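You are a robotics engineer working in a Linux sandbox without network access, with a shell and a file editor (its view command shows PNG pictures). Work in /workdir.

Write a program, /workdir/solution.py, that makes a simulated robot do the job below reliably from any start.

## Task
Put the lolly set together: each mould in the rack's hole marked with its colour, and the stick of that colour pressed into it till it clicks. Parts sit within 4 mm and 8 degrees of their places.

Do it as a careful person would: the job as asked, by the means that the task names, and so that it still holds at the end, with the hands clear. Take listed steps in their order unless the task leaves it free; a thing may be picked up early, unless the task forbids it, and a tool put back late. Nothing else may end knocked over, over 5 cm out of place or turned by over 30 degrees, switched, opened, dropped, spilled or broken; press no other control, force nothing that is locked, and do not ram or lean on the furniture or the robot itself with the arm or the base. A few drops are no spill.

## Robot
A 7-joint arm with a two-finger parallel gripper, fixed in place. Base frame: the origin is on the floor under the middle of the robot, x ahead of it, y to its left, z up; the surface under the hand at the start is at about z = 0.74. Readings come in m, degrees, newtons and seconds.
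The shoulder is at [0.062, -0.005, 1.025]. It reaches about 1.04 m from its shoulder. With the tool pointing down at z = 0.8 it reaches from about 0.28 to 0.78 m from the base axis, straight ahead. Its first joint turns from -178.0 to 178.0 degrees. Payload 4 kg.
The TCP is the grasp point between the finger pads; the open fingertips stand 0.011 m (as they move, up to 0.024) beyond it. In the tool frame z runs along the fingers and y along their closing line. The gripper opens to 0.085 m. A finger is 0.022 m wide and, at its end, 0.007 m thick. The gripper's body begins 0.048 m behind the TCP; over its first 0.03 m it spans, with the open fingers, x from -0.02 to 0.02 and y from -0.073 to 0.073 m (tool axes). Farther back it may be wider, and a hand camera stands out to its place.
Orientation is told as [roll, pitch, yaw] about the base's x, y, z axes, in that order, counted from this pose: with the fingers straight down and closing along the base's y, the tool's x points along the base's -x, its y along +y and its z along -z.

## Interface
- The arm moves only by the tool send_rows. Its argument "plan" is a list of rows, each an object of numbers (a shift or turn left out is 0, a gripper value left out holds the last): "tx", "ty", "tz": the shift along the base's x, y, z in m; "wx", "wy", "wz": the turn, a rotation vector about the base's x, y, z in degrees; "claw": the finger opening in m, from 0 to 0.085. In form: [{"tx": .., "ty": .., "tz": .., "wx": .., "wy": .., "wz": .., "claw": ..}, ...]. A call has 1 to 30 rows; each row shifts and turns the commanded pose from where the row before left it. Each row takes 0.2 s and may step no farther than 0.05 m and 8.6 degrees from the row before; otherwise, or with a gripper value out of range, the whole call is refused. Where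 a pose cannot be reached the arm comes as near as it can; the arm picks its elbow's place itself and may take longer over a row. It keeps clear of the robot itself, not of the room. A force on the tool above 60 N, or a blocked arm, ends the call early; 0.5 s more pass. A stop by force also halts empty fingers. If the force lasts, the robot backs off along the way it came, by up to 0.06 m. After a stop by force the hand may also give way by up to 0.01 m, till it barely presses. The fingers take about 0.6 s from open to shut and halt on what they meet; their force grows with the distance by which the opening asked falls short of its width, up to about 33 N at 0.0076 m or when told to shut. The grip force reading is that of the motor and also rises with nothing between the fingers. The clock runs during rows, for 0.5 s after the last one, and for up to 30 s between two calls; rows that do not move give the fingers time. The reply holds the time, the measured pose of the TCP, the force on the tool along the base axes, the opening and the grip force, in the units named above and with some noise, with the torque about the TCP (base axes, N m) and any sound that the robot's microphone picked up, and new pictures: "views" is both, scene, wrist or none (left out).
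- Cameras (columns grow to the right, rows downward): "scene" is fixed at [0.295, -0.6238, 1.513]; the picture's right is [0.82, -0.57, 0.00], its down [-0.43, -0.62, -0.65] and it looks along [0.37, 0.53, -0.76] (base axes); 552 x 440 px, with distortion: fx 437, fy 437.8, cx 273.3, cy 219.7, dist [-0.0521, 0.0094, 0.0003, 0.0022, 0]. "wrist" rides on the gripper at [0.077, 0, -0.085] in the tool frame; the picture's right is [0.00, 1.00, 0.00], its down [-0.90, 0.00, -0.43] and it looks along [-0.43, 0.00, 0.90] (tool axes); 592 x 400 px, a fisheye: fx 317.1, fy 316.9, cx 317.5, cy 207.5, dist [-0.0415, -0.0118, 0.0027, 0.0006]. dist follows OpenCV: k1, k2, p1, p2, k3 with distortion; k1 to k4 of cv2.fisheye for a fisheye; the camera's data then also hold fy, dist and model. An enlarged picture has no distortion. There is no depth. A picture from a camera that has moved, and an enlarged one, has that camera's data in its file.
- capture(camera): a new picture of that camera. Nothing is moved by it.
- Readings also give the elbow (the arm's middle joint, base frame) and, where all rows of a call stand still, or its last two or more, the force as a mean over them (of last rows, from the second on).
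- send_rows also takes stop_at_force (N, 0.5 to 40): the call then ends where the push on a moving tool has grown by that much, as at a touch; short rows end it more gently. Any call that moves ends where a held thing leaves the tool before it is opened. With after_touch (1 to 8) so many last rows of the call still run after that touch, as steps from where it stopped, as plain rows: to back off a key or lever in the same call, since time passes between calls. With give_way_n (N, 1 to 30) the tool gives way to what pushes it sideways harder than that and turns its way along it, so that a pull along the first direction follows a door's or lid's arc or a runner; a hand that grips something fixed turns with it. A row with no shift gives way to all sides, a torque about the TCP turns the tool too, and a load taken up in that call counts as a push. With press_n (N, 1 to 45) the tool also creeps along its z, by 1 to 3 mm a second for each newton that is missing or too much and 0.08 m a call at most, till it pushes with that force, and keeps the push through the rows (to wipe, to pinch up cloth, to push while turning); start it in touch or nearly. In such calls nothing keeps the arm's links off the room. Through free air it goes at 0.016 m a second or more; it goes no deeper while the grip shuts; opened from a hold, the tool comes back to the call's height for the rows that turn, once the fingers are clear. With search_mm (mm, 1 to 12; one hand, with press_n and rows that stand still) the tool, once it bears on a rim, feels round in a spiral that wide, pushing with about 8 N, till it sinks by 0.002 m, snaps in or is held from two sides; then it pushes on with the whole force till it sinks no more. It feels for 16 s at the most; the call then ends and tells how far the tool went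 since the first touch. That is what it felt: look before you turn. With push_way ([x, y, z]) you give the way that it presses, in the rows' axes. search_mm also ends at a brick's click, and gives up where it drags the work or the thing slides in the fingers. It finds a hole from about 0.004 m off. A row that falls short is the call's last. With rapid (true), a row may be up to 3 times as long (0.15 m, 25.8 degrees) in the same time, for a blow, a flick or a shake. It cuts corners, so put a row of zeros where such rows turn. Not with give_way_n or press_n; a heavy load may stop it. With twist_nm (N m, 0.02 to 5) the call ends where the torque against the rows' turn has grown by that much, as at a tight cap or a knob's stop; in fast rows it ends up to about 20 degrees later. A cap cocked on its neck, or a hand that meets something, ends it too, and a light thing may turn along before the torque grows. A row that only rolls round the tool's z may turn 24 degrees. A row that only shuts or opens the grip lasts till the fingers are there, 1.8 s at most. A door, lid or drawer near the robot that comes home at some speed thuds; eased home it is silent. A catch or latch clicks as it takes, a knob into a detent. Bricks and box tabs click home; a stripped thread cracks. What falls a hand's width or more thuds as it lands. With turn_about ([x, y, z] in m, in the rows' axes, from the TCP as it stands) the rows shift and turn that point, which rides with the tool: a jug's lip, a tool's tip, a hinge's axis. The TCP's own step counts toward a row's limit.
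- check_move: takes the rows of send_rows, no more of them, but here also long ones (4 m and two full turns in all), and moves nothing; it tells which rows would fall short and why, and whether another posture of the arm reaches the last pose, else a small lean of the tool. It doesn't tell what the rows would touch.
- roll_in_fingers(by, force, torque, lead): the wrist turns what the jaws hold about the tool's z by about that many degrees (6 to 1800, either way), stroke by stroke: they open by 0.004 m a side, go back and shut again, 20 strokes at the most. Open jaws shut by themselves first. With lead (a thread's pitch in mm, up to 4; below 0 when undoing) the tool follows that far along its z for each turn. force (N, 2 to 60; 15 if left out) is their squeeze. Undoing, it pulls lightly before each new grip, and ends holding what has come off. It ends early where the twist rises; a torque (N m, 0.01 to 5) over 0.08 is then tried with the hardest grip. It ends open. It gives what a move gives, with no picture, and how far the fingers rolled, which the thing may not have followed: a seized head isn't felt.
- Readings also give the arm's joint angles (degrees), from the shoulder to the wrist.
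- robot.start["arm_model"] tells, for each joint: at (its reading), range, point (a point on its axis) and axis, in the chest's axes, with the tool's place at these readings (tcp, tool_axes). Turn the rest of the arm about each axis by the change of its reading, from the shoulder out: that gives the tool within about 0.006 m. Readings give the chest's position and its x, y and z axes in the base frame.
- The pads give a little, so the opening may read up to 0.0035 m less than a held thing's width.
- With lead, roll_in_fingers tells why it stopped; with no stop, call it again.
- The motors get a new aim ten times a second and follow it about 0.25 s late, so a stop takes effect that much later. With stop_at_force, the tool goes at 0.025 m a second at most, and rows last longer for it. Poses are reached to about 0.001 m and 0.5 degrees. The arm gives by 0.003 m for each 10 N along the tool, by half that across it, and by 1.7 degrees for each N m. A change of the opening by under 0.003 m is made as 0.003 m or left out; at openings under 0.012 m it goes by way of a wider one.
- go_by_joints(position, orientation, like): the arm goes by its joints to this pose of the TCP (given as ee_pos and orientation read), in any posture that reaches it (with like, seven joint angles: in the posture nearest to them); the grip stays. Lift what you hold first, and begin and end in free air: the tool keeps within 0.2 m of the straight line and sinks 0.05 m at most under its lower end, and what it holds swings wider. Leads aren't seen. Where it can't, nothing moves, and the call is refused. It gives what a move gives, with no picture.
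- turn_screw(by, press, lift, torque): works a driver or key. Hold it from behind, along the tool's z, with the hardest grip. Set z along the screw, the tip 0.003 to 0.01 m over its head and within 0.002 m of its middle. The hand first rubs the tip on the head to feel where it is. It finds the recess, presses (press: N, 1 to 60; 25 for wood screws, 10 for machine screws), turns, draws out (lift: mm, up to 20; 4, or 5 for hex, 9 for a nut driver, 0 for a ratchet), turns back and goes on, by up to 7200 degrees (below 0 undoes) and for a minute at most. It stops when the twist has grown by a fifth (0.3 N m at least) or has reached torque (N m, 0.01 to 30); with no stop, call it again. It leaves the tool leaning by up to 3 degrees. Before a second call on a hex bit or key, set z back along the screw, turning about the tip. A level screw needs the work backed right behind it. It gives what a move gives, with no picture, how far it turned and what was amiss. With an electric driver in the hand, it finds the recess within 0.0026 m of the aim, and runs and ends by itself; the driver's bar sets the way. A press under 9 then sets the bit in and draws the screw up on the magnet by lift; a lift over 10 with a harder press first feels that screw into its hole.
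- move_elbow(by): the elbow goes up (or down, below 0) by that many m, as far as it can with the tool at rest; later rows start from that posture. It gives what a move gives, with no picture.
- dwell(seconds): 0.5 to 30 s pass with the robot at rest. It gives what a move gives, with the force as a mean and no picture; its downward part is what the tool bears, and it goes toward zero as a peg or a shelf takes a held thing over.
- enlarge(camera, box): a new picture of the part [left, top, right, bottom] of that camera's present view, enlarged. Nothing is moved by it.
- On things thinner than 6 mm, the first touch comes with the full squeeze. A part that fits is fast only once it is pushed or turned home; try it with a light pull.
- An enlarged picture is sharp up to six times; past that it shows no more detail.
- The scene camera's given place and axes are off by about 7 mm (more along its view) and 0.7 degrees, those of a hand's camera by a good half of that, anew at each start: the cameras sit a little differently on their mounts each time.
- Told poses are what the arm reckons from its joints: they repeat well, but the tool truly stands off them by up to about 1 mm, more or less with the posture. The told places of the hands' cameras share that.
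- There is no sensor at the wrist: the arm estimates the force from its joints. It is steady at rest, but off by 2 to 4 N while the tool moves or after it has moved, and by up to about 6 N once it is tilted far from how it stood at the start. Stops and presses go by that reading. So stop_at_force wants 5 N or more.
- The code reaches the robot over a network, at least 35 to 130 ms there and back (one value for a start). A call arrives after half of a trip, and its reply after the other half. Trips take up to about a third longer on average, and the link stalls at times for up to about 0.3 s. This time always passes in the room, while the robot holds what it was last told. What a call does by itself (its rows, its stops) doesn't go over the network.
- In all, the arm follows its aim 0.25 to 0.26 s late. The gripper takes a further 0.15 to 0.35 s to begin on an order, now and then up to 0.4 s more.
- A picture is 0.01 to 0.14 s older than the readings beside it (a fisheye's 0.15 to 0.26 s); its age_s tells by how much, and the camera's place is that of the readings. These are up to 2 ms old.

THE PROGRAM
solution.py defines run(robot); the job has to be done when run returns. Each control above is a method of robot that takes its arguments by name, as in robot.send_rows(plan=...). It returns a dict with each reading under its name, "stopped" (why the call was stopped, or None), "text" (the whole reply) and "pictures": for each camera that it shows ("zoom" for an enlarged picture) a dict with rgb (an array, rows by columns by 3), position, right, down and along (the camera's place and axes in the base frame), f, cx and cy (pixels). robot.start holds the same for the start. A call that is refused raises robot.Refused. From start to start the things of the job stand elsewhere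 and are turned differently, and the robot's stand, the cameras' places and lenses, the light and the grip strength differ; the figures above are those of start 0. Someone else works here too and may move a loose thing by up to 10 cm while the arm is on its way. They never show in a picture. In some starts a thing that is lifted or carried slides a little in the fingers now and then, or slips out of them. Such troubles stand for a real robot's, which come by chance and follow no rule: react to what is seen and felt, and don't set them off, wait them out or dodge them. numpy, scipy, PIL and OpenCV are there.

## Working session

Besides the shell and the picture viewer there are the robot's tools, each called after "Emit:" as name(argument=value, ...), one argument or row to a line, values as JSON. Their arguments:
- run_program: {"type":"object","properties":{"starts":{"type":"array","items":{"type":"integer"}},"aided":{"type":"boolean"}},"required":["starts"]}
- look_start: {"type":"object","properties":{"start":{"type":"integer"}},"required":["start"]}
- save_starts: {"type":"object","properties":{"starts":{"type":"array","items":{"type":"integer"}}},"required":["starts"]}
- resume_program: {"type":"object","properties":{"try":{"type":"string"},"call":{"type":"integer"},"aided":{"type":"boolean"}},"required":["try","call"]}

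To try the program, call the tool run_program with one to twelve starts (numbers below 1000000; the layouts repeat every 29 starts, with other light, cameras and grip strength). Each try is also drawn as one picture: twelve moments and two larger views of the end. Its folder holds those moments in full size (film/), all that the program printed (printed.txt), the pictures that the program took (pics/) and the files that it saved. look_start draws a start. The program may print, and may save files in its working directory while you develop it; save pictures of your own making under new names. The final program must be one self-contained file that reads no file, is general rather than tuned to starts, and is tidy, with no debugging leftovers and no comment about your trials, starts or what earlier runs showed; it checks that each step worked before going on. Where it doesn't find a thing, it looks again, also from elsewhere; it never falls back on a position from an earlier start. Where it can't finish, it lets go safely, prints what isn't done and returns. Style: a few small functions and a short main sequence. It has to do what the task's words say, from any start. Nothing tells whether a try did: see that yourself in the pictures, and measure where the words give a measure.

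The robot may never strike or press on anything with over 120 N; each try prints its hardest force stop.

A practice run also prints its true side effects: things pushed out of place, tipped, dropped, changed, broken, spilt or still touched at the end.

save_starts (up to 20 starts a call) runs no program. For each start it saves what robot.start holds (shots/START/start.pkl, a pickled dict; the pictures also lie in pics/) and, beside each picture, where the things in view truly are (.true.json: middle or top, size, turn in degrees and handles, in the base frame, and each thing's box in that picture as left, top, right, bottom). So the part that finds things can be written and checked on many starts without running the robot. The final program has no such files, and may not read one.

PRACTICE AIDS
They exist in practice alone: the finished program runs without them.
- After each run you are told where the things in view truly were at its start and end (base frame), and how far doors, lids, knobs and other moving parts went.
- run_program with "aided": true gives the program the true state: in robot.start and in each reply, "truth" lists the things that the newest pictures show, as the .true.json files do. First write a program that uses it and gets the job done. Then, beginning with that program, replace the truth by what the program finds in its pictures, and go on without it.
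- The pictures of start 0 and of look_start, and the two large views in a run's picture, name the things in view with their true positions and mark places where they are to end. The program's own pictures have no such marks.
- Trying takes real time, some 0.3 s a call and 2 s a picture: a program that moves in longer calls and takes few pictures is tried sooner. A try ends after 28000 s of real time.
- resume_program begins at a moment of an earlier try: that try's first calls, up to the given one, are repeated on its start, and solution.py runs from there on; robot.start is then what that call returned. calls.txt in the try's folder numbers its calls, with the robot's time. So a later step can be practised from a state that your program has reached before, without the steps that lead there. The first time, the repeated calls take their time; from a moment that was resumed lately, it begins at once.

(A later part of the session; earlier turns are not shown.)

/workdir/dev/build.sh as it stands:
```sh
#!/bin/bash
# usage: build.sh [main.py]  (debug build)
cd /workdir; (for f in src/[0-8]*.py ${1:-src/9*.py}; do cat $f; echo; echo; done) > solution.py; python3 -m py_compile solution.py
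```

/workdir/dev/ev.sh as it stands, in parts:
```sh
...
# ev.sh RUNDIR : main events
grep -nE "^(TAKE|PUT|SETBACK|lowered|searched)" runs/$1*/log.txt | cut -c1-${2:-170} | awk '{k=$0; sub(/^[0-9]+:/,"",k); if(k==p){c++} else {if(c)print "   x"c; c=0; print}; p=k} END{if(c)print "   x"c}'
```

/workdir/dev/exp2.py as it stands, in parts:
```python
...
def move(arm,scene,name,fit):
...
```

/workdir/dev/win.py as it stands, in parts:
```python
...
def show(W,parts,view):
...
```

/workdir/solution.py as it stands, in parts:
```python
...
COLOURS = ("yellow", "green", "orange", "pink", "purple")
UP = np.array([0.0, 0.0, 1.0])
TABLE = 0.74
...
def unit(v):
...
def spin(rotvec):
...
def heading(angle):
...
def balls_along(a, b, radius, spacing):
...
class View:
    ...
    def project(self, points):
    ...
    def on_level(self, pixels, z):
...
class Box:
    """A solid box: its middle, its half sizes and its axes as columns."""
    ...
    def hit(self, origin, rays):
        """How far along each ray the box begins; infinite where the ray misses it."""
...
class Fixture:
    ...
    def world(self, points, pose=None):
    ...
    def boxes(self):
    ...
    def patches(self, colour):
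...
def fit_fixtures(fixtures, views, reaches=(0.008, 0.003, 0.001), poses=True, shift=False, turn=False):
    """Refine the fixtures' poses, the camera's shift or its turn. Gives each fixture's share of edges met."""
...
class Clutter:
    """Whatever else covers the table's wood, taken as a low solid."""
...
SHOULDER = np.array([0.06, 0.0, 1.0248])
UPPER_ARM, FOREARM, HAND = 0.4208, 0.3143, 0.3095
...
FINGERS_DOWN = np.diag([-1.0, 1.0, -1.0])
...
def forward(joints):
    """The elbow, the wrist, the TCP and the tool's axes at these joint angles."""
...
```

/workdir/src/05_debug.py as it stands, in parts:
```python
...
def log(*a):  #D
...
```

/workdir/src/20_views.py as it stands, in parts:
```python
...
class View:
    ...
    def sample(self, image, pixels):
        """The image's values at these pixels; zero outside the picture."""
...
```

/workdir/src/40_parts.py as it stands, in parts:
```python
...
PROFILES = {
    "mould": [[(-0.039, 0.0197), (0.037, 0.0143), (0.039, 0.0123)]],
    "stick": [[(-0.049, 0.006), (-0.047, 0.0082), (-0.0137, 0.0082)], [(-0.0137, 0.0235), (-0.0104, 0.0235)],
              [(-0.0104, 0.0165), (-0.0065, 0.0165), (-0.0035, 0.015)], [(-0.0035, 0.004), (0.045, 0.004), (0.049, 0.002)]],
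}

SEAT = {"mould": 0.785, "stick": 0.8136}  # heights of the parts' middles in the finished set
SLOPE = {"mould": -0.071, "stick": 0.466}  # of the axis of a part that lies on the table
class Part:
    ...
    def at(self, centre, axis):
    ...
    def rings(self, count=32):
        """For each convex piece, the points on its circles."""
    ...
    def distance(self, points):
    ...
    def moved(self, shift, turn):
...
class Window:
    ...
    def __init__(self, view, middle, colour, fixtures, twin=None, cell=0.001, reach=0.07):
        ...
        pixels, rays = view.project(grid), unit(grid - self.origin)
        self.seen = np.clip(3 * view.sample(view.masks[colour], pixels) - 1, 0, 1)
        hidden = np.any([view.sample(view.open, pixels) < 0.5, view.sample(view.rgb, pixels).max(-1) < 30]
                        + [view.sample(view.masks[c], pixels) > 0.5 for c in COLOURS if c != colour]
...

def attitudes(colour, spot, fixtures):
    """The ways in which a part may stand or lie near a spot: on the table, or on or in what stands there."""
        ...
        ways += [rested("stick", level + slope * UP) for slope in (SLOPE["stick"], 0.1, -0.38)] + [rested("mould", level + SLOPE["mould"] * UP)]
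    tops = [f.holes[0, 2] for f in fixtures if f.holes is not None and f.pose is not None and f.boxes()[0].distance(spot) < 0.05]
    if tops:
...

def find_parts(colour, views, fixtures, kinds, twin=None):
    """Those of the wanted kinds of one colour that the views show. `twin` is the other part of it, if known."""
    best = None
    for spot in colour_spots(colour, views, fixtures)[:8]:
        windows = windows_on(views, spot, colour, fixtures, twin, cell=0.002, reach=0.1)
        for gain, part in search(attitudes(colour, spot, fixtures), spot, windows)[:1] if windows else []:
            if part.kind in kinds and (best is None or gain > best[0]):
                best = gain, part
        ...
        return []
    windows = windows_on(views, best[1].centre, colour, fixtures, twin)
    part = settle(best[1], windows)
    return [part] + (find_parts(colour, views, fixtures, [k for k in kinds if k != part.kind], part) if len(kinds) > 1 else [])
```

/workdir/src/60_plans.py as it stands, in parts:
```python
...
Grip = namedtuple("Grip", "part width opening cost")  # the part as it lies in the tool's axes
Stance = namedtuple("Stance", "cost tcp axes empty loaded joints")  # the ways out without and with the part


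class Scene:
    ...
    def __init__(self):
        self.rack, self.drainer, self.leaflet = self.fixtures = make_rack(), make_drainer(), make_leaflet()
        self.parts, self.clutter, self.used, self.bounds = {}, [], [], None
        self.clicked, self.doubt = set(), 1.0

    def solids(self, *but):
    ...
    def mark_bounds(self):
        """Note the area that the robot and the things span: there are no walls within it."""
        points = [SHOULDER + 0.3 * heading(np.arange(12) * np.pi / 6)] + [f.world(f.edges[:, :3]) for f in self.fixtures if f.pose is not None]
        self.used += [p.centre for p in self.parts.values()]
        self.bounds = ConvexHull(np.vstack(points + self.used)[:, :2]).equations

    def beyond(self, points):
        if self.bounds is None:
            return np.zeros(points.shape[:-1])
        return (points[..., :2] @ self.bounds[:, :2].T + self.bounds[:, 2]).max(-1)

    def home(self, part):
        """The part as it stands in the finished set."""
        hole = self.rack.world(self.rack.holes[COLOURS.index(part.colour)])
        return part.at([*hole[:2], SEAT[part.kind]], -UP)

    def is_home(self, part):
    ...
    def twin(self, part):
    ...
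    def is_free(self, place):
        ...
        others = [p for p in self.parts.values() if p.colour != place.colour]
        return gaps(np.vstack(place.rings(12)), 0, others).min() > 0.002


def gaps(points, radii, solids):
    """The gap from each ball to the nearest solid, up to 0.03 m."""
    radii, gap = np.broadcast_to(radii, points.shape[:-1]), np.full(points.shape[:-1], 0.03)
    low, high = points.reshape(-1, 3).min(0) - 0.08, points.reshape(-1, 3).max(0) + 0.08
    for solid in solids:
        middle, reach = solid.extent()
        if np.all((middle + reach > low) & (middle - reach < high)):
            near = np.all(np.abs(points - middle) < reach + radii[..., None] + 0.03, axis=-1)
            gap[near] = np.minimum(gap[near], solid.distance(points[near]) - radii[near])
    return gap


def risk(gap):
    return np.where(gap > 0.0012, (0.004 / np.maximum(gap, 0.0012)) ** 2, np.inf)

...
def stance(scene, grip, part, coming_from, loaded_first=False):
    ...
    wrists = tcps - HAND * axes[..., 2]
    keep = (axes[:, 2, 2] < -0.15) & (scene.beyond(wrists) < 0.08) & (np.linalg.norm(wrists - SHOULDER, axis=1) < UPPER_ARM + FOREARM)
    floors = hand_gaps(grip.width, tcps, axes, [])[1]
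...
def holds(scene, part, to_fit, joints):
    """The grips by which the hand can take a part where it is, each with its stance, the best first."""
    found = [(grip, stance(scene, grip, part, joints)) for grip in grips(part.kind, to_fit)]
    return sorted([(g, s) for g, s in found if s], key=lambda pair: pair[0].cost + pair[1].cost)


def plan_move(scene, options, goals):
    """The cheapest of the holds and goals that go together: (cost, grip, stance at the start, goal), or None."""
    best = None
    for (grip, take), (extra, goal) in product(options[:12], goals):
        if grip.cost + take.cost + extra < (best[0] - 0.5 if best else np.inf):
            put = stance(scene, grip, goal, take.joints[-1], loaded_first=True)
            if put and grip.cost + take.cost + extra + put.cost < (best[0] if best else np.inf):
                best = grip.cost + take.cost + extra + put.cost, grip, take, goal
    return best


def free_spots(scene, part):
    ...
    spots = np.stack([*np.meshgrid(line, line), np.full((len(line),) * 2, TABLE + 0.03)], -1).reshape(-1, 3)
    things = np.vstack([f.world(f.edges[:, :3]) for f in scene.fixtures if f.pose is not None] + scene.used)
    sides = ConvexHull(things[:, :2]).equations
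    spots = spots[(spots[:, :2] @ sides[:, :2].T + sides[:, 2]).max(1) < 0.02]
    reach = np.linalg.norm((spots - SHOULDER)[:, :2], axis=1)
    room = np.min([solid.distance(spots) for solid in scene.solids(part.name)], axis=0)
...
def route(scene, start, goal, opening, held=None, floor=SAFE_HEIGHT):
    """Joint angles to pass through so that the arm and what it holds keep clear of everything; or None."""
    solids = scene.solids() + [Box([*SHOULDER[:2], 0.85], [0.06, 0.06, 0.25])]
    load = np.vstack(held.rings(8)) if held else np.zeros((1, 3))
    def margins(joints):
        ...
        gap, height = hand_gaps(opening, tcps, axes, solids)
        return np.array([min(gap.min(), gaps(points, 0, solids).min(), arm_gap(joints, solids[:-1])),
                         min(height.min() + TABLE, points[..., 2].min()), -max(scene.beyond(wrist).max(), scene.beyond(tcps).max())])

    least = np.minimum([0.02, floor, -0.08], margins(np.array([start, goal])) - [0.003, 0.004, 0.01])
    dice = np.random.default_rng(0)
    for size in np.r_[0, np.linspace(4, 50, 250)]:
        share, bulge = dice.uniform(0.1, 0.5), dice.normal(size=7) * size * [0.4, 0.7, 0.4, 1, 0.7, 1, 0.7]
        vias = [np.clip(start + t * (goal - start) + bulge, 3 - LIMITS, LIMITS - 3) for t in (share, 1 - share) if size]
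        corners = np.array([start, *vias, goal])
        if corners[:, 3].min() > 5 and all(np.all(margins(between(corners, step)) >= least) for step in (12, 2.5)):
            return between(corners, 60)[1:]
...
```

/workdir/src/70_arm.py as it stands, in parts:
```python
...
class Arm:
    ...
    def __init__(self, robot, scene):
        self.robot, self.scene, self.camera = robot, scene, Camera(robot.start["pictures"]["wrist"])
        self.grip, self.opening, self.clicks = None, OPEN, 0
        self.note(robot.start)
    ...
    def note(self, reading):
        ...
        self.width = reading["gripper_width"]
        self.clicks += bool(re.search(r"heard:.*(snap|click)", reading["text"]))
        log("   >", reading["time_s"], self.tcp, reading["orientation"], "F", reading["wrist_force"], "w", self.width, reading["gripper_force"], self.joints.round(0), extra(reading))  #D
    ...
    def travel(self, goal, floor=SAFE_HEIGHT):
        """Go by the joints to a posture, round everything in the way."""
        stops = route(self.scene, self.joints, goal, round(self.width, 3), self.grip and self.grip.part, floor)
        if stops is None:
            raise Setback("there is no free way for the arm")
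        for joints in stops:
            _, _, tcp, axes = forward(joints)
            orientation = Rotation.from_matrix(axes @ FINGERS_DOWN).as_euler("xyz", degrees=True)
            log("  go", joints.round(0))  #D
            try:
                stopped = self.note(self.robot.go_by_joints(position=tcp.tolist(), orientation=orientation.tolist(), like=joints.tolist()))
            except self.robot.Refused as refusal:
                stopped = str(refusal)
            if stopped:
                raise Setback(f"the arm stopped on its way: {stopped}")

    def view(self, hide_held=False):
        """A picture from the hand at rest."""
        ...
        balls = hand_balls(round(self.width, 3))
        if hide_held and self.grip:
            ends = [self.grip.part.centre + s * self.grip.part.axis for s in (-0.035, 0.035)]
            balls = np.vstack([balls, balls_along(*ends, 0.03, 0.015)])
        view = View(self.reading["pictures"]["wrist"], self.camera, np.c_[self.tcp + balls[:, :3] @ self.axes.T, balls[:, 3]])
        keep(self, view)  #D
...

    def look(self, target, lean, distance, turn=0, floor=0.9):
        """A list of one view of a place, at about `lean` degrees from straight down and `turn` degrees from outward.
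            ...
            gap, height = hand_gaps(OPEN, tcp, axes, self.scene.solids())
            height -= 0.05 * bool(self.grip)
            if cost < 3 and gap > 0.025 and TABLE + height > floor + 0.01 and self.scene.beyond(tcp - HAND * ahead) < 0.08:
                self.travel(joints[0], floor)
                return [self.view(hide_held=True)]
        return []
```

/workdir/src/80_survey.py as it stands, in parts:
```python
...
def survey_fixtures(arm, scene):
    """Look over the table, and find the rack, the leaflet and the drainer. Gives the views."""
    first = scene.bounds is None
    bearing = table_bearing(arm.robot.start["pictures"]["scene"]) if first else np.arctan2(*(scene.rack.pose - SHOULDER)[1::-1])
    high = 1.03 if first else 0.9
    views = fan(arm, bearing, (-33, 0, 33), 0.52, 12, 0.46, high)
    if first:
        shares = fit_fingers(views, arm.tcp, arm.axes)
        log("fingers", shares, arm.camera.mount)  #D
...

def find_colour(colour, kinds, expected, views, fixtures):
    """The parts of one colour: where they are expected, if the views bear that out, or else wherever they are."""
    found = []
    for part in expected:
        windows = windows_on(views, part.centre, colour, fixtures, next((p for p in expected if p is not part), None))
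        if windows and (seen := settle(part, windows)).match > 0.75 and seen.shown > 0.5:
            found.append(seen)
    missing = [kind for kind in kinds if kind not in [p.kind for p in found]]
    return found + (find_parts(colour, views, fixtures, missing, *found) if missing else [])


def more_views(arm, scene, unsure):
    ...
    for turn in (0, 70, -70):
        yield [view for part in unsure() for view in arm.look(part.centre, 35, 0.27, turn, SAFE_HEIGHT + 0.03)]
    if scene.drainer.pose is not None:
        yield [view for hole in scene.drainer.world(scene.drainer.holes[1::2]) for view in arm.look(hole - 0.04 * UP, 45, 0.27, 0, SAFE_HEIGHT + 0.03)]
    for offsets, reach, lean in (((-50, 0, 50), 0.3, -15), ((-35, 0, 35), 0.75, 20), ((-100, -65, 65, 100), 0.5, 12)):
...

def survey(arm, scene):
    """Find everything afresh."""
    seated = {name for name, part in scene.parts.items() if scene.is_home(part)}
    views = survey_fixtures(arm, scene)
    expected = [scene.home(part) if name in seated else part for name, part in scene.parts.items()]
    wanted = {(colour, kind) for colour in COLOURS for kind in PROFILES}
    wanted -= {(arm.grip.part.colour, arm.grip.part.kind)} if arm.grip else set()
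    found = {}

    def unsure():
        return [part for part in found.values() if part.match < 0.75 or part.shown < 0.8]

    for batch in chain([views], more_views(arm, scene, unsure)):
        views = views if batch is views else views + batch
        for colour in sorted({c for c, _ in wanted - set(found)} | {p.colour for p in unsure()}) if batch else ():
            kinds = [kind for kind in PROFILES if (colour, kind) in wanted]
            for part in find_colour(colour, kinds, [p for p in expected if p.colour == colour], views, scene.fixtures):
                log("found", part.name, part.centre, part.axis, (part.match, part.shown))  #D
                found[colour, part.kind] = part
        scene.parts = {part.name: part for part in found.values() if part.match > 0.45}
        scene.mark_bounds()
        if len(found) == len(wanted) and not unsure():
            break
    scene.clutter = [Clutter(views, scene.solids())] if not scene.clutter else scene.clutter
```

```bash
cd /workdir && cp -r src src_v1 && python3 - <<'EOF'
import re
p='src/40_parts.py'; s=open(p).read()
s=s.replace("""        self.seen = np.clip(3 * view.sample(view.masks[colour], pixels) - 1, 0, 1)
""","""        gloss = cv2.getStructuringElement(cv2.MORPH_ELLIPSE, (2 * round(0.003 / cell) + 1,) * 2)
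        self.seen = cv2.morphologyEx(np.clip(3 * view.sample(view.masks[colour], pixels) - 1, 0, 1), cv2.MORPH_CLOSE, gloss)
""")
open(p,'w').write(s)
EOF
OMP_NUM_THREADS=1 timeout 280 python3 dev/t9.py | cut -c1-75,105-200 | awk 'NR%2==0 || /s b/' | grep -v "119 4[3-9]\|119 [5-7]"; OMP_NUM_THREADS=1 timeout 280 python3 dev/t8.py | grep -E "^(122|136)"
```

```text
116 10 pinm b  -0 nom [1 0 0]  0 m0.95 old [ 4 -1 -4]  4 m0.98 grow [ 2 -1 1  0]  2 m0.97
116 18 grem b -12 nom [1 0 1]  0 m0.92 old [ 4  0 -3]  3 m0.96 grow [ 2  0 1]  2 m0.95
116 26 oram b   0 nom [ 1 -1  0]  0 m0.97 old [ 2 -1 -1]  2 m0.98 grow [ 2 1 -1  0]  1 m0.97
116 30 purs b-115 nom [ 1  0 -1] -0 m0.90 old [0 0 0]  1 m0.95 grow [ 0  0  0 -1]  0 m0.94
116 34 purs b -70 nom [-2 -1  0] -1 m0.93 old [-1 -1  2] -0 m0.98 grow [-1 -1 -1  1] -1 m0.97
116 38 pins b -78 nom [-1  0  0]  0 m0.96 old [-2  0  2] -2 m0.98 grow [-2 -1  0  1] -1 m0.97
119 10 purm b   0 nom [-1  0 -1]  0 m0.90 old [ 2  1 -3]  2 m0.95 grow [ 1  0 0]  1 m0.95
119 18 pinm b   0 nom [2 0 0]  0 m0.95 old [ 3  0 -3]  2 m0.98 grow [ 2  0 0 -1]  1 m0.97
119 26 grem b   0 nom [2 0 0]  0 m0.94 old [ 4  0 -4]  3 m0.97 grow [ 3  0 0 -1]  1 m0.97
119 30 pins b-115 nom [-1  0 -1]  0 m0.86 old [-2  1  2]  2 m0.92 grow [-2 -1  0  0]  1 m0.91
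119 34 pins b -70 nom [-1  0 -1] -1 m0.95 old [-1  0  1]  0 m0.96 grow [-1 -1  0  0] -1 m0.96
119 38 yels b  78 nom [ 2 -1  1]  0 m0.71 old [-6  0  2]  2 m0.83 grow [-4 -2  0 -1]  1 m0.82
119 39 yels b  83 nom [-9  0  5]  5 m0.76 old [-1  0  4]  2 m0.92 grow [-1 -4  0  6]  6 m0.88
122 14 pinm b  12 nom [ 0  0 -1]  0 m0.94 old [ 2  0 -4]  3 m0.98 grow [ 0 0  0 -1]  1 m0.97
122 22 purm b  12 nom [-2  0  1] -3 m0.92 old [ 1  0 -3] -2 m0.98 grow [ 0 1  0  0] -2 m0.97
122 30 purs b -78 nom [-1  0 -1] -3 m0.94 old [0 0 0]  0 m0.97 grow [0 0 0] -2 m0.96
122 35 gres b  78 nom [0 0 0] -1 m0.75 old [-5  0 -1]  3 m0.88 grow [-4  0  0 -1] -0 m0.86
122 39 yels b -16 nom [-4 -5 -6] -8 m0.24 old [-3 -3  4] -6 m0.71 grow [-1  0 -5 -2] -7 m0.58
122 40 yels b-126 nom [-3 -2  5] -5 m0.73 old [-5  0  8] -4 m0.82 grow [-3 -3 -1  5] -4 m0.79
122 44 yels b -78 nom [-4  0  3] -0 m0.96 old [-2  0  3] -3 m0.97 grow [-3 3  0  3] -1 m0.96
136 14 oram b   0 nom [-1  0  0]  0 m0.92 old [1 0 1]  4 m0.97 grow [1 0 0]  2 m0.97
136 22 pinm b  12 nom [1 0 0]  0 m0.96 old [ 4  0 -3]  4 m0.98 grow [ 2  0 0]  1 m0.98
136 30 oras b  -0 nom [0 0 2] -2 m0.94 old [-1  0  5] -1 m0.94 grow [0 0 4] -1 m0.94
136 34 gres b -78 nom [-3  0  0] -1 m0.91 old [-2  0  0] -1 m0.96 grow [-2 2  0  0] -1 m0.95
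122  15 pinm H el 60 r195 prior  3.0 m0.96 free  1.9 m0.97 s0.86 tight  2.7 m0.96
122  23 purm H el 58 r193 prior  2.9 m0.94 free  1.6 m0.95 s0.86 tight  2.6 m0.94
122  27 oram H el 61 r188 prior  3.6 m0.94 free  2.9 m0.97 s0.90 tight  3.2 m0.96
122  28 purs   el 29 r242 prior  0.5 m0.81 free  3.1 m0.89 s1.00 tight  1.2 m0.89
122  29 purs   el 18 r178 prior  3.1 m0.90 free  4.9 m0.88 s0.99 tight  2.9 m0.91
122  31 purs H el 46 r262 prior  1.0 m0.66 free  4.3 m0.94 s0.29 tight  1.5 m0.75
122  32 gres   el 49 r260 prior 20.3 m0.31 free 12.1 m0.53 s1.00 tight 18.3 m0.37
122  33 gres   el 64 r230 prior  1.6 m0.94 free  1.4 m0.96 s1.00 tight  1.5 m0.95
122  34 gres   el 67 r151 prior  1.4 m0.93 free  1.0 m0.95 s1.00 tight  1.1 m0.95
122  36 gres H el 13 r225 prior  0.7 m0.78 free  3.5 m0.91 s0.46 tight  0.8 m0.82
122  37 yels   el 38 r226 prior  0.8 m0.83 free  0.6 m0.88 s0.99 tight  0.2 m0.87
122  38 yels   el 32 r175 prior  1.0 m0.89 free  0.6 m0.91 s0.98 tight  0.8 m0.90
122  41 yels   el 47 r216 prior  6.0 m0.54 free  1.4 m0.86 s1.00 tight  3.8 m0.71
122  42 yels   el 29 r241 prior  1.9 m0.91 free  3.4 m0.95 s1.00 tight  1.8 m0.94
122  43 yels   el 18 r177 prior  3.2 m0.95 free  4.2 m0.96 s1.00 tight  3.3 m0.96
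136  28 oras   el 69 r207 prior  0.5 m0.96 free  0.2 m0.99 s0.99 tight  0.4 m0.97
136  29 oras   el 64 r187 prior  0.2 m0.99 free  0.4 m0.99 s0.99 tight  0.2 m0.99
136  31 oras H el 69 r205 prior  0.4 m0.70 free  1.1 m0.79 s0.09 tight  0.5 m0.72
136  32 gres   el 28 r246 prior  0.7 m0.95 free  0.8 m0.97 s1.00 tight  0.7 m0.96
136  33 gres   el 17 r183 prior  0.9 m0.97 free  1.3 m0.97 s1.00 tight  0.8 m0.97
136  35 gres H el 44 r268 prior  0.9 m0.91 free  0.7 m0.96 s0.24 tight  0.8 m0.91
136  36 pins   el 34 r210 prior  0.9 m0.81 free  5.4 m0.82 s1.00 tight  1.3 m0.84
136  37 pins   el 14 r180 prior  5.4 m0.85 free 10.5 m0.85 s0.98 tight  5.9 m0.86
136  38 pins   el 34 r209 prior 11.3 m0.67 free  4.2 m0.83 s1.00 tight  9.7 m0.70
136  39 pins   el 14 r181 prior  4.6 m0.83 free  9.9 m0.85 s0.99 tight  5.1 m0.84
```

```bash
cd /workdir && python3 - <<'EOF'
def sub(p, *pairs):
    s=open(p).read()
    for a,b in pairs:
        assert s.count(a)==1,(p,a,s.count(a))
        s=s.replace(a,b)
    open(p,'w').write(s)

sub('src/40_parts.py',
('"stick": 0.8136}','"stick": 0.8145}'),
('''def find_parts(colour, views, fixtures, kinds, twin=None):
    """Those of the wanted kinds of one colour that the views show. `twin` is the other part of it, if known."""
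    best = None
    for spot in colour_spots(colour, views, fixtures)[:8]:
        windows = windows_on(views, spot, colour, fixtures, twin, cell=0.002, reach=0.1)
        for gain, part in search(attitudes(colour, spot, fixtures), spot, windows)[:1] if windows else []:
''','''def find_parts(scene, colour, views, kinds, twin=None):
    """Those of the wanted kinds of one colour that the views show. `twin` is the other part of it, if known."""
    best = None
    for spot in colour_spots(colour, views, scene.fixtures)[:8]:
        windows = windows_on(views, spot, colour, scene.fixtures, twin, cell=0.002, reach=0.1)
        for gain, part in search(attitudes(colour, spot, scene.stands), spot, windows)[:1] if windows else []:
'''),
('''    windows = windows_on(views, best[1].centre, colour, fixtures, twin)
    part = settle(best[1], windows)
    return [part] + (find_parts(colour, views, fixtures, [k for k in kinds if k != part.kind], part) if len(kinds) > 1 else [])
''','''    part = settle(best[1], windows_on(views, best[1].centre, colour, scene.stands, twin))
    return [part] + (find_parts(scene, colour, views, [k for k in kinds if k != part.kind], part) if len(kinds) > 1 else [])
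'''),
('for f in fixtures if f.holes is not None and f.pose is not None and f.boxes()[0]','for f in stands if f.pose is not None and f.boxes()[0]'),
('def attitudes(colour, spot, fixtures):','def attitudes(colour, spot, stands):'),
)

sub('src/60_plans.py',
('''Stance = namedtuple("Stance", "cost tcp axes empty loaded joints")  # the ways out without and with the part
''','''Stance = namedtuple("Stance", "cost tcp axes empty loaded joints")  # the ways out without and with the part
Move = namedtuple("Move", "cost grip take put goal")  # the stances at a part and at its goal
'''),
('''        self.parts, self.clutter, self.used, self.bounds = {}, [], [], None
        self.clicked, self.doubt = set(), 1.0
''','''        self.stands = self.rack, self.drainer
        self.parts, self.clutter, self.clicked = {}, [], set()
        self.spots, self.table, self.room = [], None, None
        self.tries, self.alarms = Counter(), 0
'''),
('''        """Note the area that the robot and the things span: there are no walls within it."""
        points = [SHOULDER + 0.3 * heading(np.arange(12) * np.pi / 6)] + [f.world(f.edges[:, :3]) for f in self.fixtures if f.pose is not None]
        self.used += [p.centre for p in self.parts.values()]
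        self.bounds = ConvexHull(np.vstack(points + self.used)[:, :2]).equations

    def beyond(self, points):
        if self.bounds is None:
            return np.zeros(points.shape[:-1])
        return (points[..., :2] @ self.bounds[:, :2].T + self.bounds[:, 2]).max(-1)
''','''        """The table reaches at least as far as the things on it, and no wall stands between them and the robot."""
        self.spots += [p.centre for p in self.parts.values()] + [f.world(f.edges[:, :3]) for f in self.fixtures if f.pose is not None]
        robot = SHOULDER + 0.3 * heading(np.arange(12) * np.pi / 6)
        self.table, self.room = (ConvexHull(np.vstack(points)[:, :2]).equations for points in (self.spots, self.spots + [robot]))
'''),
('''        hole = self.rack.world(self.rack.holes[COLOURS.index(part.colour)])
        return part.at([*hole[:2], SEAT[part.kind]], -UP)
''','''        spot, mould = self.rack.world(self.rack.holes[COLOURS.index(part.colour)]), self.twin(part)
        if part.kind == "stick" and mould and self.is_home(mould):
            spot = mould.centre
        return part.at([*spot[:2], SEAT[part.kind]], -UP)
'''),
('''        return gaps(np.vstack(place.rings(12)), 0, others).min() > 0.002

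''','''        return gaps(np.vstack(place.rings(12)), 0, others).min() > 0.002

    def can_fit(self, part):
        """Whether a part's place in the set is ready for it."""
        mould = self.twin(part)
        return self.is_free(self.home(part)) and (part.kind == "mould" or bool(mould and self.is_home(mould)))

    def left_to_do(self):
        done = [n for n, p in self.parts.items() if self.is_home(p) and (p.kind == "mould" or p.colour in self.clicked)]
        return [name for kind, colour in product(PROFILES, COLOURS) if (name := f"{colour} {kind}") not in done]


def beyond(bounds, points):
    """How far the points lie outside a convex area."""
    return np.zeros(points.shape[:-1]) if bounds is None else (points[..., :2] @ bounds[:, :2].T + bounds[:, 2]).max(-1)

'''),
('(scene.beyond(wrists) < 0.08)','(beyond(scene.room, wrists) < 0.08)'),
('''    """The grips by which the hand can take a part where it is, each with its stance, the best first."""
    found = [(grip, stance(scene, grip, part, joints)) for grip in grips(part.kind, to_fit)]
    return sorted([(g, s) for g, s in found if s], key=lambda pair: pair[0].cost + pair[1].cost)


def plan_move(scene, options, goals):
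    """The cheapest of the holds and goals that go together: (cost, grip, stance at the start, goal), or None."""
    best = None
    for (grip, take), (extra, goal) in product(options[:12], goals):
        if grip.cost + take.cost + extra < (best[0] - 0.5 if best else np.inf):
            put = stance(scene, grip, goal, take.joints[-1], loaded_first=True)
            if put and grip.cost + take.cost + extra + put.cost < (best[0] if best else np.inf):
                best = grip.cost + take.cost + extra + put.cost, grip, take, goal
    return best
''','''    """The best ways to take a part where it is, each as a cost, a grip and a stance. A grip tried before costs more."""
    found = [(grip.cost + take.cost + 1.5 * scene.tries[part.name, grip.part], grip, take)
             for grip in grips(part.kind, to_fit) if (take := stance(scene, grip, part, joints))]
    return sorted(found, key=lambda hold: hold[0])[:12]


def plan_move(scene, part, to_fit, joints):
    """The cheapest move of a part to its place in the set, or else to where it can be gripped anew; or None."""
    best, options = None, holds(scene, part, to_fit, joints)
    goals = [(0, scene.home(part))] if to_fit or not options else beds(scene, part, joints)
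    for (cost, grip, take), (extra, goal) in product(options, goals):
        if cost + extra < (best.cost - 0.5 if best else np.inf):
            put = stance(scene, grip, goal, take.joints[-1], loaded_first=True)
            if put and cost + extra + put.cost < (best.cost if best else np.inf):
                best = Move(cost + extra + put.cost, grip, take, put, goal)
    return best


def best_move(scene, parts, joints):
    """An easy move of one of these parts: straight to its place if one can go there with room to spare."""
    moves = []
    for to_fit, easy, enough in ((True, 6, 9), (False, 11, np.inf)):
        for part in parts:
            if (scene.can_fit(part) or not to_fit) and (move := plan_move(scene, part, to_fit, joints)):
                moves.append(move._replace(cost=move.cost + (0 if to_fit else scene.tries[part.name])))
                if moves[-1].cost < easy:
                    return moves[-1]
        if moves and min(move.cost for move in moves) < enough:
            return min(moves, key=lambda move: move.cost)
    return None


def next_move(scene, tcp, joints):
    """What to do next: the moulds, then the sticks, and if neither can be done, clear away what hems them in."""
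    loose = [p for n, p in scene.parts.items() if n in scene.left_to_do() and scene.tries[n] < 8]
    loose.sort(key=lambda p: np.linalg.norm(p.centre - tcp) + 0.1 * scene.tries[p.name])
    moulds = [p for p in loose if p.kind == "mould"]
    sticks = [p for p in loose if p.kind == "stick" and scene.can_fit(p)]
    spots = [q.centre for p in moulds + sticks for q in (p, scene.home(p))]
    others = [p for p in loose if p not in moulds + sticks and any(np.linalg.norm(p.centre - spot) < 0.12 for spot in spots)]
    return best_move(scene, moulds, joints) or best_move(scene, sticks, joints) or best_move(scene, others, joints)
'''),
('''    things = np.vstack([f.world(f.edges[:, :3]) for f in scene.fixtures if f.pose is not None] + scene.used)
    sides = ConvexHull(things[:, :2]).equations
    spots = spots[(spots[:, :2] @ sides[:, :2].T + sides[:, 2]).max(1) < 0.02]
''','''    spots = spots[beyond(scene.table, spots) < 0.02]
'''),
('''    """Joint angles to pass through so that the arm and what it holds keep clear of everything; or None."""
''','''    """Joint angles to pass through so that the arm keeps clear of everything, with its load low over the table; or None."""
'''),
('''        return np.array([min(gap.min(), gaps(points, 0, solids).min(), arm_gap(joints, solids[:-1])),
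                         min(height.min() + TABLE, points[..., 2].min()), -max(scene.beyond(wrist).max(), scene.beyond(tcps).max())])

    least = np.minimum([0.02, floor, -0.08], margins(np.array([start, goal])) - [0.003, 0.004, 0.01])
''','''        return np.array([min(gap.min(), gaps(points, 0, solids).min(), arm_gap(joints, solids[:-1])),
                         min(height.min() + TABLE, points[..., 2].min()), -beyond(scene.room, np.vstack([wrist, tcps])).max(),
                         -beyond(scene.table, tcps).max() * bool(held), -tcps[:, 2].max() * bool(held)])

    least = np.minimum([0.02, floor, -0.08, -0.02, 0], margins(np.array([start, goal])) - [0.003, 0.004, 0.01, 0.01, 0.05])
    leeway = np.array([0, 0, 0, 0.003, 0.006])
'''),
('>= least) for step in (12, 2.5)):','>= least - size * leeway) for step in (12, 2.5)):'),
)

sub('src/70_arm.py',
('self.grip, self.opening, self.clicks = None, OPEN, 0','self.grip, self.opening, self.clicked = None, OPEN, False'),
('''        self.clicks += bool(re''','''        self.clicked |= bool(re'''),
('''        """Go by the joints to a posture, round everything in the way."""
        stops = route(self.scene, self.joints, goal, round(self.width, 3), self.grip and self.grip.part, floor)
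        if stops is None:
            raise Setback("there is no free way for the arm")
        for joints in stops:
            _, _, tcp, axes = forward(joints)
            orientation = Rotation.from_matrix(axes @ FINGERS_DOWN).as_euler("xyz", degrees=True)
            log("  go", joints.round(0))  #D
            try:
                stopped = self.note(self.robot.go_by_joints(position=tcp.tolist(), orientation=orientation.tolist(), like=joints.tolist()))
            except self.robot.Refused as refusal:
                stopped = str(refusal)
            if stopped:
                raise Setback(f"the arm stopped on its way: {stopped}")
''','''        """Go by the joints to a posture, round everything in the way. Tells whether there was a way."""
        stops = route(self.scene, self.joints, goal, round(self.width, 3), self.grip and self.grip.part, floor)
        if stops is None: log("NOROUTE", goal)  #D
        return stops is not None and all(self.swing(joints) for joints in stops)

    def swing(self, joints, halvings=2):
        """Go straight to these joint angles, in shorter steps if that is refused. Tells whether it got there."""
        tcp, axes = forward(joints)[2:]
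        orientation = Rotation.from_matrix(axes @ FINGERS_DOWN).as_euler("xyz", degrees=True)
        log("  go", joints.round(0))  #D
        try:
            reading = self.robot.go_by_joints(position=tcp.tolist(), orientation=orientation.tolist(), like=joints.tolist())
        except self.robot.Refused:
            log("REFUSED", halvings, self.joints.round(0), joints.round(0), bool(self.grip))  #D
            return halvings > 0 and all(self.swing(stop, halvings - 1) for stop in ((self.joints + joints) / 2, joints))
        if stopped := self.note(reading):
            raise Setback(f"the arm stopped on its way: {stopped}")
        return True
'''),
('''    def view(self, hide_held=False):''','''    def view(self):'''),
('''        if hide_held and self.grip:
            ends = [self.grip.part.centre + s * self.grip.part.axis for s in (-0.035, 0.035)]
            balls = np.vstack([balls, balls_along(*ends, 0.03, 0.015)])
''',''),
('''            height -= 0.05 * bool(self.grip)
''',''),
('''self.scene.beyond(tcp - HAND * ahead) < 0.08:
                self.travel(joints[0], floor)
                return [self.view(hide_held=True)]
''','''beyond(self.scene.room, tcp - HAND * ahead) < 0.08:
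                return [self.view()] if self.travel(joints[0], floor) else []
'''),
('def look(self, target, lean, distance, turn=0, floor=0.9):','def look(self, target, lean, distance, turn=0, floor=SAFE_HEIGHT + 0.03):'),
)

sub('src/80_survey.py',
('    first = scene.bounds is None\n','    first = scene.room is None\n'),
('''    views = fan(arm, bearing, (-33, 0, 33), 0.52, 12, 0.46, high)
    if first:
''','''    views = fan(arm, bearing, (-33, 0, 33), 0.52, 12, 0.46, high) or [arm.view()]
    if first:
'''),
('''def find_colour(colour, kinds, expected, views, fixtures):
    """The parts of one colour: where they are expected, if the views bear that out, or else wherever they are."""
    found = []
    for part in expected:
        windows = windows_on(views, part.centre, colour, fixtures, next((p for p in expected if p is not part), None))
        if windows and (seen := settle(part, windows)).match > 0.75 and seen.shown > 0.5:
            found.append(seen)
    missing = [kind for kind in kinds if kind not in [p.kind for p in found]]
    return found + (find_parts(colour, views, fixtures, missing, *found) if missing else [])
''','''def find_colour(scene, colour, expected, views):
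    """The parts of one colour: where they are expected, if the views bear that out, or else wherever they are."""
    found = []
    for part in expected:
        windows = windows_on(views, part.centre, colour, scene.stands, next((p for p in expected if p is not part), None))
        if colour in scene.clicked:
            part.match, part.shown = agreement(part, windows)
            found += [part] * (part.match > 0.5)
        elif (seen := settle(part, windows)).match > 0.75 and seen.shown > 0.4:
            found.append(seen)
    missing = [kind for kind in PROFILES if kind not in [p.kind for p in found]]
    return found + (find_parts(scene, colour, views, missing, *found) if missing else [])
'''),
('arm.look(part.centre, 35, 0.27, turn, SAFE_HEIGHT + 0.03)','arm.look(part.centre, 35, 0.27, turn)'),
('arm.look(hole - 0.04 * UP, 45, 0.27, 0, SAFE_HEIGHT + 0.03)','arm.look(hole - 0.04 * UP, 45, 0.27)'),
)
s=open('src/80_survey.py').read()
s=s[:s.index('def survey(arm, scene):')]+'''def survey(arm, scene):
    """Find everything afresh, looking from more places till every part is plainly seen."""
    seated = {name for name, part in scene.parts.items() if scene.is_home(part)}
    views, found = survey_fixtures(arm, scene), {}
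    expected = [scene.home(part) if name in seated else part for name, part in scene.parts.items()]

    def unsure():
        return [p for p in found.values() if (p.match < 0.75 or p.shown < 0.8) and not (p.name in seated and scene.is_home(p))]

    for batch in chain([views], more_views(arm, scene, unsure)):
        views = views if batch is views else views + batch
        sure = Counter(p.colour for p in found.values() if p not in unsure())
        for colour in (c for c in COLOURS if batch and sure[c] < len(PROFILES)):
            for part in find_colour(scene, colour, [p for p in expected if p.colour == colour], views):
                log("found", part.name, part.centre, part.axis, (part.match, part.shown))  #D
                found[part.name] = part
        scene.parts = {name: part for name, part in found.items() if part.match > 0.45}
        scene.mark_bounds()
        if len(found) == len(COLOURS) * len(PROFILES) and not unsure():
            break
    scene.clicked -= {p.colour for p in scene.parts.values() if not p.near(scene.home(p), 0.03, 30)}
    scene.clutter = scene.clutter or [Clutter(views, scene.solids())]
'''
open('src/80_survey.py','w').write(s)
EOF
cat > src/85_checks.py <<'EOF'
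def alarm(scene, what):
    scene.alarms += 1
    raise Setback(f"{what} is not where it was")


def check_colours(arm, scene, view):
    """A Setback if the view shows a colour near the hand where no part or label is known to be."""
    origin = view.place()[0]
    known = [(part, 0.008) for part in scene.parts.values()] + [(arm.held(), 0.025)] * bool(arm.grip)
    for colour in COLOURS:
        pixels = np.argwhere(view.masks[colour] * view.open > 0.6)[::4, ::-1]
        if len(pixels):
            rays, spots = view.rays(pixels), view.on_level(pixels, 0.775)
            stray = np.linalg.norm((spots - arm.tcp)[:, :2], axis=1) < 0.2
            for patch in (p for f in scene.fixtures for p in f.patches(colour)):
                stray &= np.isinf(Box(patch.middle, patch.half + 0.005, patch.axes).hit(origin, rays))
            for part, slack in ((p, s) for p, s in known if p.colour == colour):
                depths = np.linalg.norm(part.centre - origin) + np.arange(-0.05, 0.051, 0.004)
                stray &= part.distance(origin + depths[:, None, None] * rays).min(0) > slack
            area = 4 * np.sum((np.linalg.norm(spots[stray] - origin, axis=1) / view.focal[0]) ** 2)
            if area > 0.00005: log("stray", colour, round(area * 1e6))  #D
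            if area > 0.0003 * 1.5 ** scene.alarms:
                alarm(scene, f"something {colour}")


def check_stands(scene, view):
    """Refit the rack and the drainer where the view looks down on enough of them; a Setback if one was moved."""
    for stand in (s for s in scene.stands if s.pose is not None):
        old, points = stand.pose, stand.world(stand.edges[:, :3])
        rays = points - view.place()[0]
        shown = view.sample(view.open, view.project(points)) > 0.99
        if np.mean(shown & (unit(rays)[:, 2] < -0.7) & (np.linalg.norm(rays, axis=1) < 0.4)) > 0.4:
            share = fit_fixtures([stand], [view], (0.004, 0.001))[0]
            shift = np.linalg.norm(stand.world(stand.edges[:, :3]) - points, axis=1)[shown].mean()
            log("fixture", "rack" if stand is scene.rack else "drainer", (shown.mean(), share, shift * 1000), (stand.pose - old) * [1000, 1000, 57])  #D
            stand.pose = stand.pose if share > 0.5 and shift < 0.005 else old
            if (share < 0.25 or share > 0.5 and shift >= 0.005) and scene.alarms < 3:
                alarm(scene, "the rack" if stand is scene.rack else "the drainer")


def find_again(scene, part, view):
    """A part's pose by one view. A low view tells little of a shift along its line of sight."""
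    windows = windows_on([view], part.centre, part.colour, scene.stands, scene.twin(part))
    seen = settle(part, windows)
    log("sight", part.name, (seen.centre - part.centre) * 1000, seen.centre, seen.axis, (seen.match, seen.shown))  #D
    if seen.shown < 0.2:
        return part
    if seen.match < 0.75:
        others = find_parts(scene, part.colour, [view], [part.kind], scene.twin(part))
        seen = max([seen] + others, key=lambda p: p.match * (p.shown > 0.2))
        log("searched", seen.centre, seen.axis, (seen.match, seen.shown))  #D
    if seen.match < 0.65:
        raise Setback(f"the {part.name} is not where it was")
    ray, shift = unit(part.centre - view.place()[0]), seen.centre - part.centre
    if ray[2] > -0.7 and abs(shift @ (level := unit(ray * [1, 1, 0])) * ray[2]) < 0.004:
        return seen.at(seen.centre - (shift @ level) * level, seen.axis)
    return seen


def sight(arm, scene, part):
    """Look at a part and what is round it. Gives its pose, or None if it has shifted: that is seen to from above."""
    view = arm.view()
    scene.parts[part.name] = seen = find_again(scene, part, view)
    check_stands(scene, view)
    check_colours(arm, scene, view)
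    if seen.near(part, 0.007, 10):
        return seen
    for view in arm.look(seen.centre, 15, 0.27) if unit(seen.centre - view.place()[0])[2] > -0.8 else ():
        scene.parts[part.name] = find_again(scene, seen, view)
    return None


def sight_in_hand(arm, scene, view):
    """Update how the held part lies in the fingers. A large slide or swing needs a clearly better match."""
    part, pads = arm.held(), arm.tcp + 0.015 * arm.axes[:, 2]
    windows, best = windows_on([view], part.centre, part.colour, scene.stands, scene.twin(part)), (0.4, part)
    for doubt, swing in ((1, 0), (3, 0), (3, -20), (3, 20), (3, -45), (3, 45)):
        if best[0] < 0.85:
            turn = spin(np.radians(swing) * arm.axes[:, 1])
            seen = refine(part.moved(pads - turn @ pads, turn), windows,
                          doubt * np.array([0.0015, 0.00035, 0.0015]), doubt * np.array([1, 2, 1]), arm.axes)
            best = max(best, (agreement(seen, windows)[0] - 0.03 * (doubt - 1) - 0.002 * abs(swing), seen), key=lambda pair: pair[0])
    old = arm.grip.part  #D
    arm.grip = arm.grip._replace(part=best[1].moved(-arm.tcp @ arm.axes, arm.axes.T))
    log("inhand", old.centre * 1000, arm.grip.part.centre * 1000, old.axis, arm.grip.part.axis, (best[0], agreement(best[1], windows)[1]), "world", best[1].centre, best[1].axis)  #D
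EOF
cat > src/90_job.py <<'EOF'
def grasp(arm, scene, move):
    """Look at a part, bring the fingers round it and shut them. Gives the stance, or None if the plan no longer holds."""
    part, grip = scene.parts[move.goal.name], move.grip
    arm.claw(grip.opening)
    if not arm.travel(move.take.joints[0]) or not (seen := sight(arm, scene, part)):
        return None
    take = follow(move.take, part, seen)
    arm.glide(take.empty[::-1], take.axes, 0.005, stop_at_force=10)
    if np.linalg.norm(arm.tcp - take.tcp) > 0.003:
        arm.glide([corner for corner in take.empty[1:] if corner[2] > arm.tcp[2]] or take.empty[-1:])
        raise Setback(f"the fingers met something at the {part.name}")
    arm.claw(0.0)
    if not 0.5 * grip.width < arm.width < grip.width + 0.005:
        let_go(arm, grip, take)
        raise Setback(f"the fingers did not get the {part.name}")
    arm.grip, arm.clicked = grip._replace(part=part.at(grip.part.centre, grip.part.axis)), False
    del scene.parts[part.name]
    return take


def let_go(arm, grip, hold):
    arm.grip = None
    arm.claw(grip.opening)
    arm.glide(hold.empty[1:] + arm.tcp - hold.tcp)


def lift(arm, hold):
    """Tells whether the held part came free."""
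    return not arm.glide([corner for corner in hold.loaded[1:] if corner[2] > arm.tcp[2] - 0.003], hold.axes, 0.005, stop_at_force=15)


def lower(arm, put):
    """Lower the held part by touch. Tells whether it came to bear about where it should."""
    arm.glide(put.loaded[-1:], put.axes)
    touched = (arm.glide([*put.loaded[-2:0:-1], put.tcp + 0.01 * UP], put.axes, 0.005, stop_at_force=8)
               or arm.glide([put.tcp - 0.01 * UP], put.axes, 0.0015, stop_at_force=7))
    log("lowered", (arm.tcp - put.tcp) * 1000, bool(touched), arm.clicked)  #D
    return bool(touched) and np.linalg.norm(arm.tcp - put.tcp) < 0.022


def press_home(arm):
    """Press the held stick down into its mould. Tells whether it clicked."""
    for force in (25, 40):
        if not arm.clicked:
            arm.send([{"tz": 0.0}] * 10, press_n=force, push_way=[0, 0, -1], search_mm=4)
    return arm.clicked


def bring(arm, scene, put, goal):
    """Carry the held part to above its goal and look. Gives the stance that suits how it now lies in the fingers."""
    if not arm.travel(put.joints[0]):
        raise Setback(f"there is no way to carry the {goal.name}")
    view = arm.view()
    sight_in_hand(arm, scene, view)
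    check_stands(scene, view)
    check_colours(arm, scene, view)
    goal = scene.home(goal) if scene.is_home(goal) else goal
    arriving = arm.grip.part.moved(put.tcp, put.axes)
    if arriving.near(goal, 0.012, 12):
        return follow(put, arriving, goal)
    anew = stance(scene, arm.grip, goal, arm.joints, loaded_first=True)
    log("ANEW", bool(anew))  #D
    if anew and arm.travel(anew.joints[0]):
        return anew
    if anew or scene.is_home(goal):
        raise Setback(f"the {goal.name} has turned in the fingers")
    return put


def place(arm, scene, move):
    """Set the held part at its goal, a stick in its mould with a click. Gives the stance there."""
    put, to_click = move.put, move.goal.kind == "stick" and scene.is_home(move.goal)
    for _ in range(2):
        put = bring(arm, scene, put, move.goal)
        if lower(arm, put) and (not to_click or press_home(arm)) or arm.clicked:
            return put
        lift(arm, put)
    raise Setback(f"the {move.goal.name} did not go into its place")


def carry_out(arm, scene, move):
    """Move one part and check the result. If that fails with the part in hand, it goes back where it was."""
    part = scene.parts[move.goal.name]
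    scene.tries.update([part.name, (part.name, move.grip.part)])
    log("TAKE", part.name, scene.is_home(move.goal), (move.cost,), move.grip.part.centre * 1000, move.grip.part.axis, move.grip.opening, move.take.axes[:, 2], len(move.take.loaded), "to", move.goal.centre, arm.reading["time_s"])  #D
    if not (hold := grasp(arm, scene, move)):
        return
    try:
        if not (part.kind == "stick" and part.near(scene.home(part), 0.012, 15) and scene.can_fit(part) and press_home(arm)):
            if not lift(arm, hold):
                raise Setback(f"the {part.name} did not come free")
            hold = place(arm, scene, move)
    except Setback:
        if arm.grip and (np.linalg.norm((arm.tcp - hold.tcp)[:2]) < 0.02 or arm.travel(hold.joints[-1])):
            lower(arm, hold)
            let_go(arm, move.grip, hold)
        scene.parts[part.name] = part
        raise
    scene.parts[part.name] = scene.home(part) if arm.clicked else move.goal
    scene.clicked |= {part.colour} if arm.clicked else set()
    let_go(arm, move.grip, hold)
    if not arm.clicked:
        sight(arm, scene, move.goal)


def clear_hand(arm):
    """Set down anything that is still held, and raise the open hand."""
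    if grip := arm.grip:
        arm.grip = None
        arm.glide([[*arm.tcp[:2], TABLE]], step=0.005, stop_at_force=7)
        arm.claw(grip.opening)
    arm.rise()
    arm.claw(OPEN)


def work(arm, scene):
    """Make every move that can be made. Tells whether there was one."""
    moves = 0
    while move := next_move(scene, arm.tcp, arm.joints):
        if arm.reading["time_s"] > LIMIT: return False  #D
        carry_out(arm, scene, move)
        moves += 1
    return moves > 0


def run(robot):
    scene = Scene()
    arm = Arm(robot, scene)
    for _ in range(10):
        if arm.reading["time_s"] > LIMIT: break  #D
        try:
            clear_hand(arm)
            survey(arm, scene)
            if not work(arm, scene):
                break
        except Setback as setback:
            log("SETBACK", setback, arm.reading["time_s"])  #D
            print(f"Looking again, as {setback}.")
    clear_hand(arm)
    left = scene.left_to_do()
    print(f"Not done: {', '.join(left)}." if left else "The lolly set is put together.")
EOF
sed -i '1a LIMIT = 950  #D' src/05_debug.py; dev/build.sh; grep -n "scene.bounds\|\.beyond\|scene.used\|doubt\b" src/[6-9]*.py; python3 -m pyflakes solution.py 2>&1 | head
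```

```text
src/70_arm.py:6:    """A step did not go as planned, so what is known of the table is in doubt."""
src/85_checks.py:77:    for doubt, swing in ((1, 0), (3, 0), (3, -20), (3, 20), (3, -45), (3, 45)):
src/85_checks.py:81:                          doubt * np.array([0.0015, 0.00035, 0.0015]), doubt * np.array([1, 2, 1]), arm.axes)
src/85_checks.py:82:            best = max(best, (agreement(seen, windows)[0] - 0.03 * (doubt - 1) - 0.002 * abs(swing), seen), key=lambda pair: pair[0])
python3.13: No module named pyflakes
```

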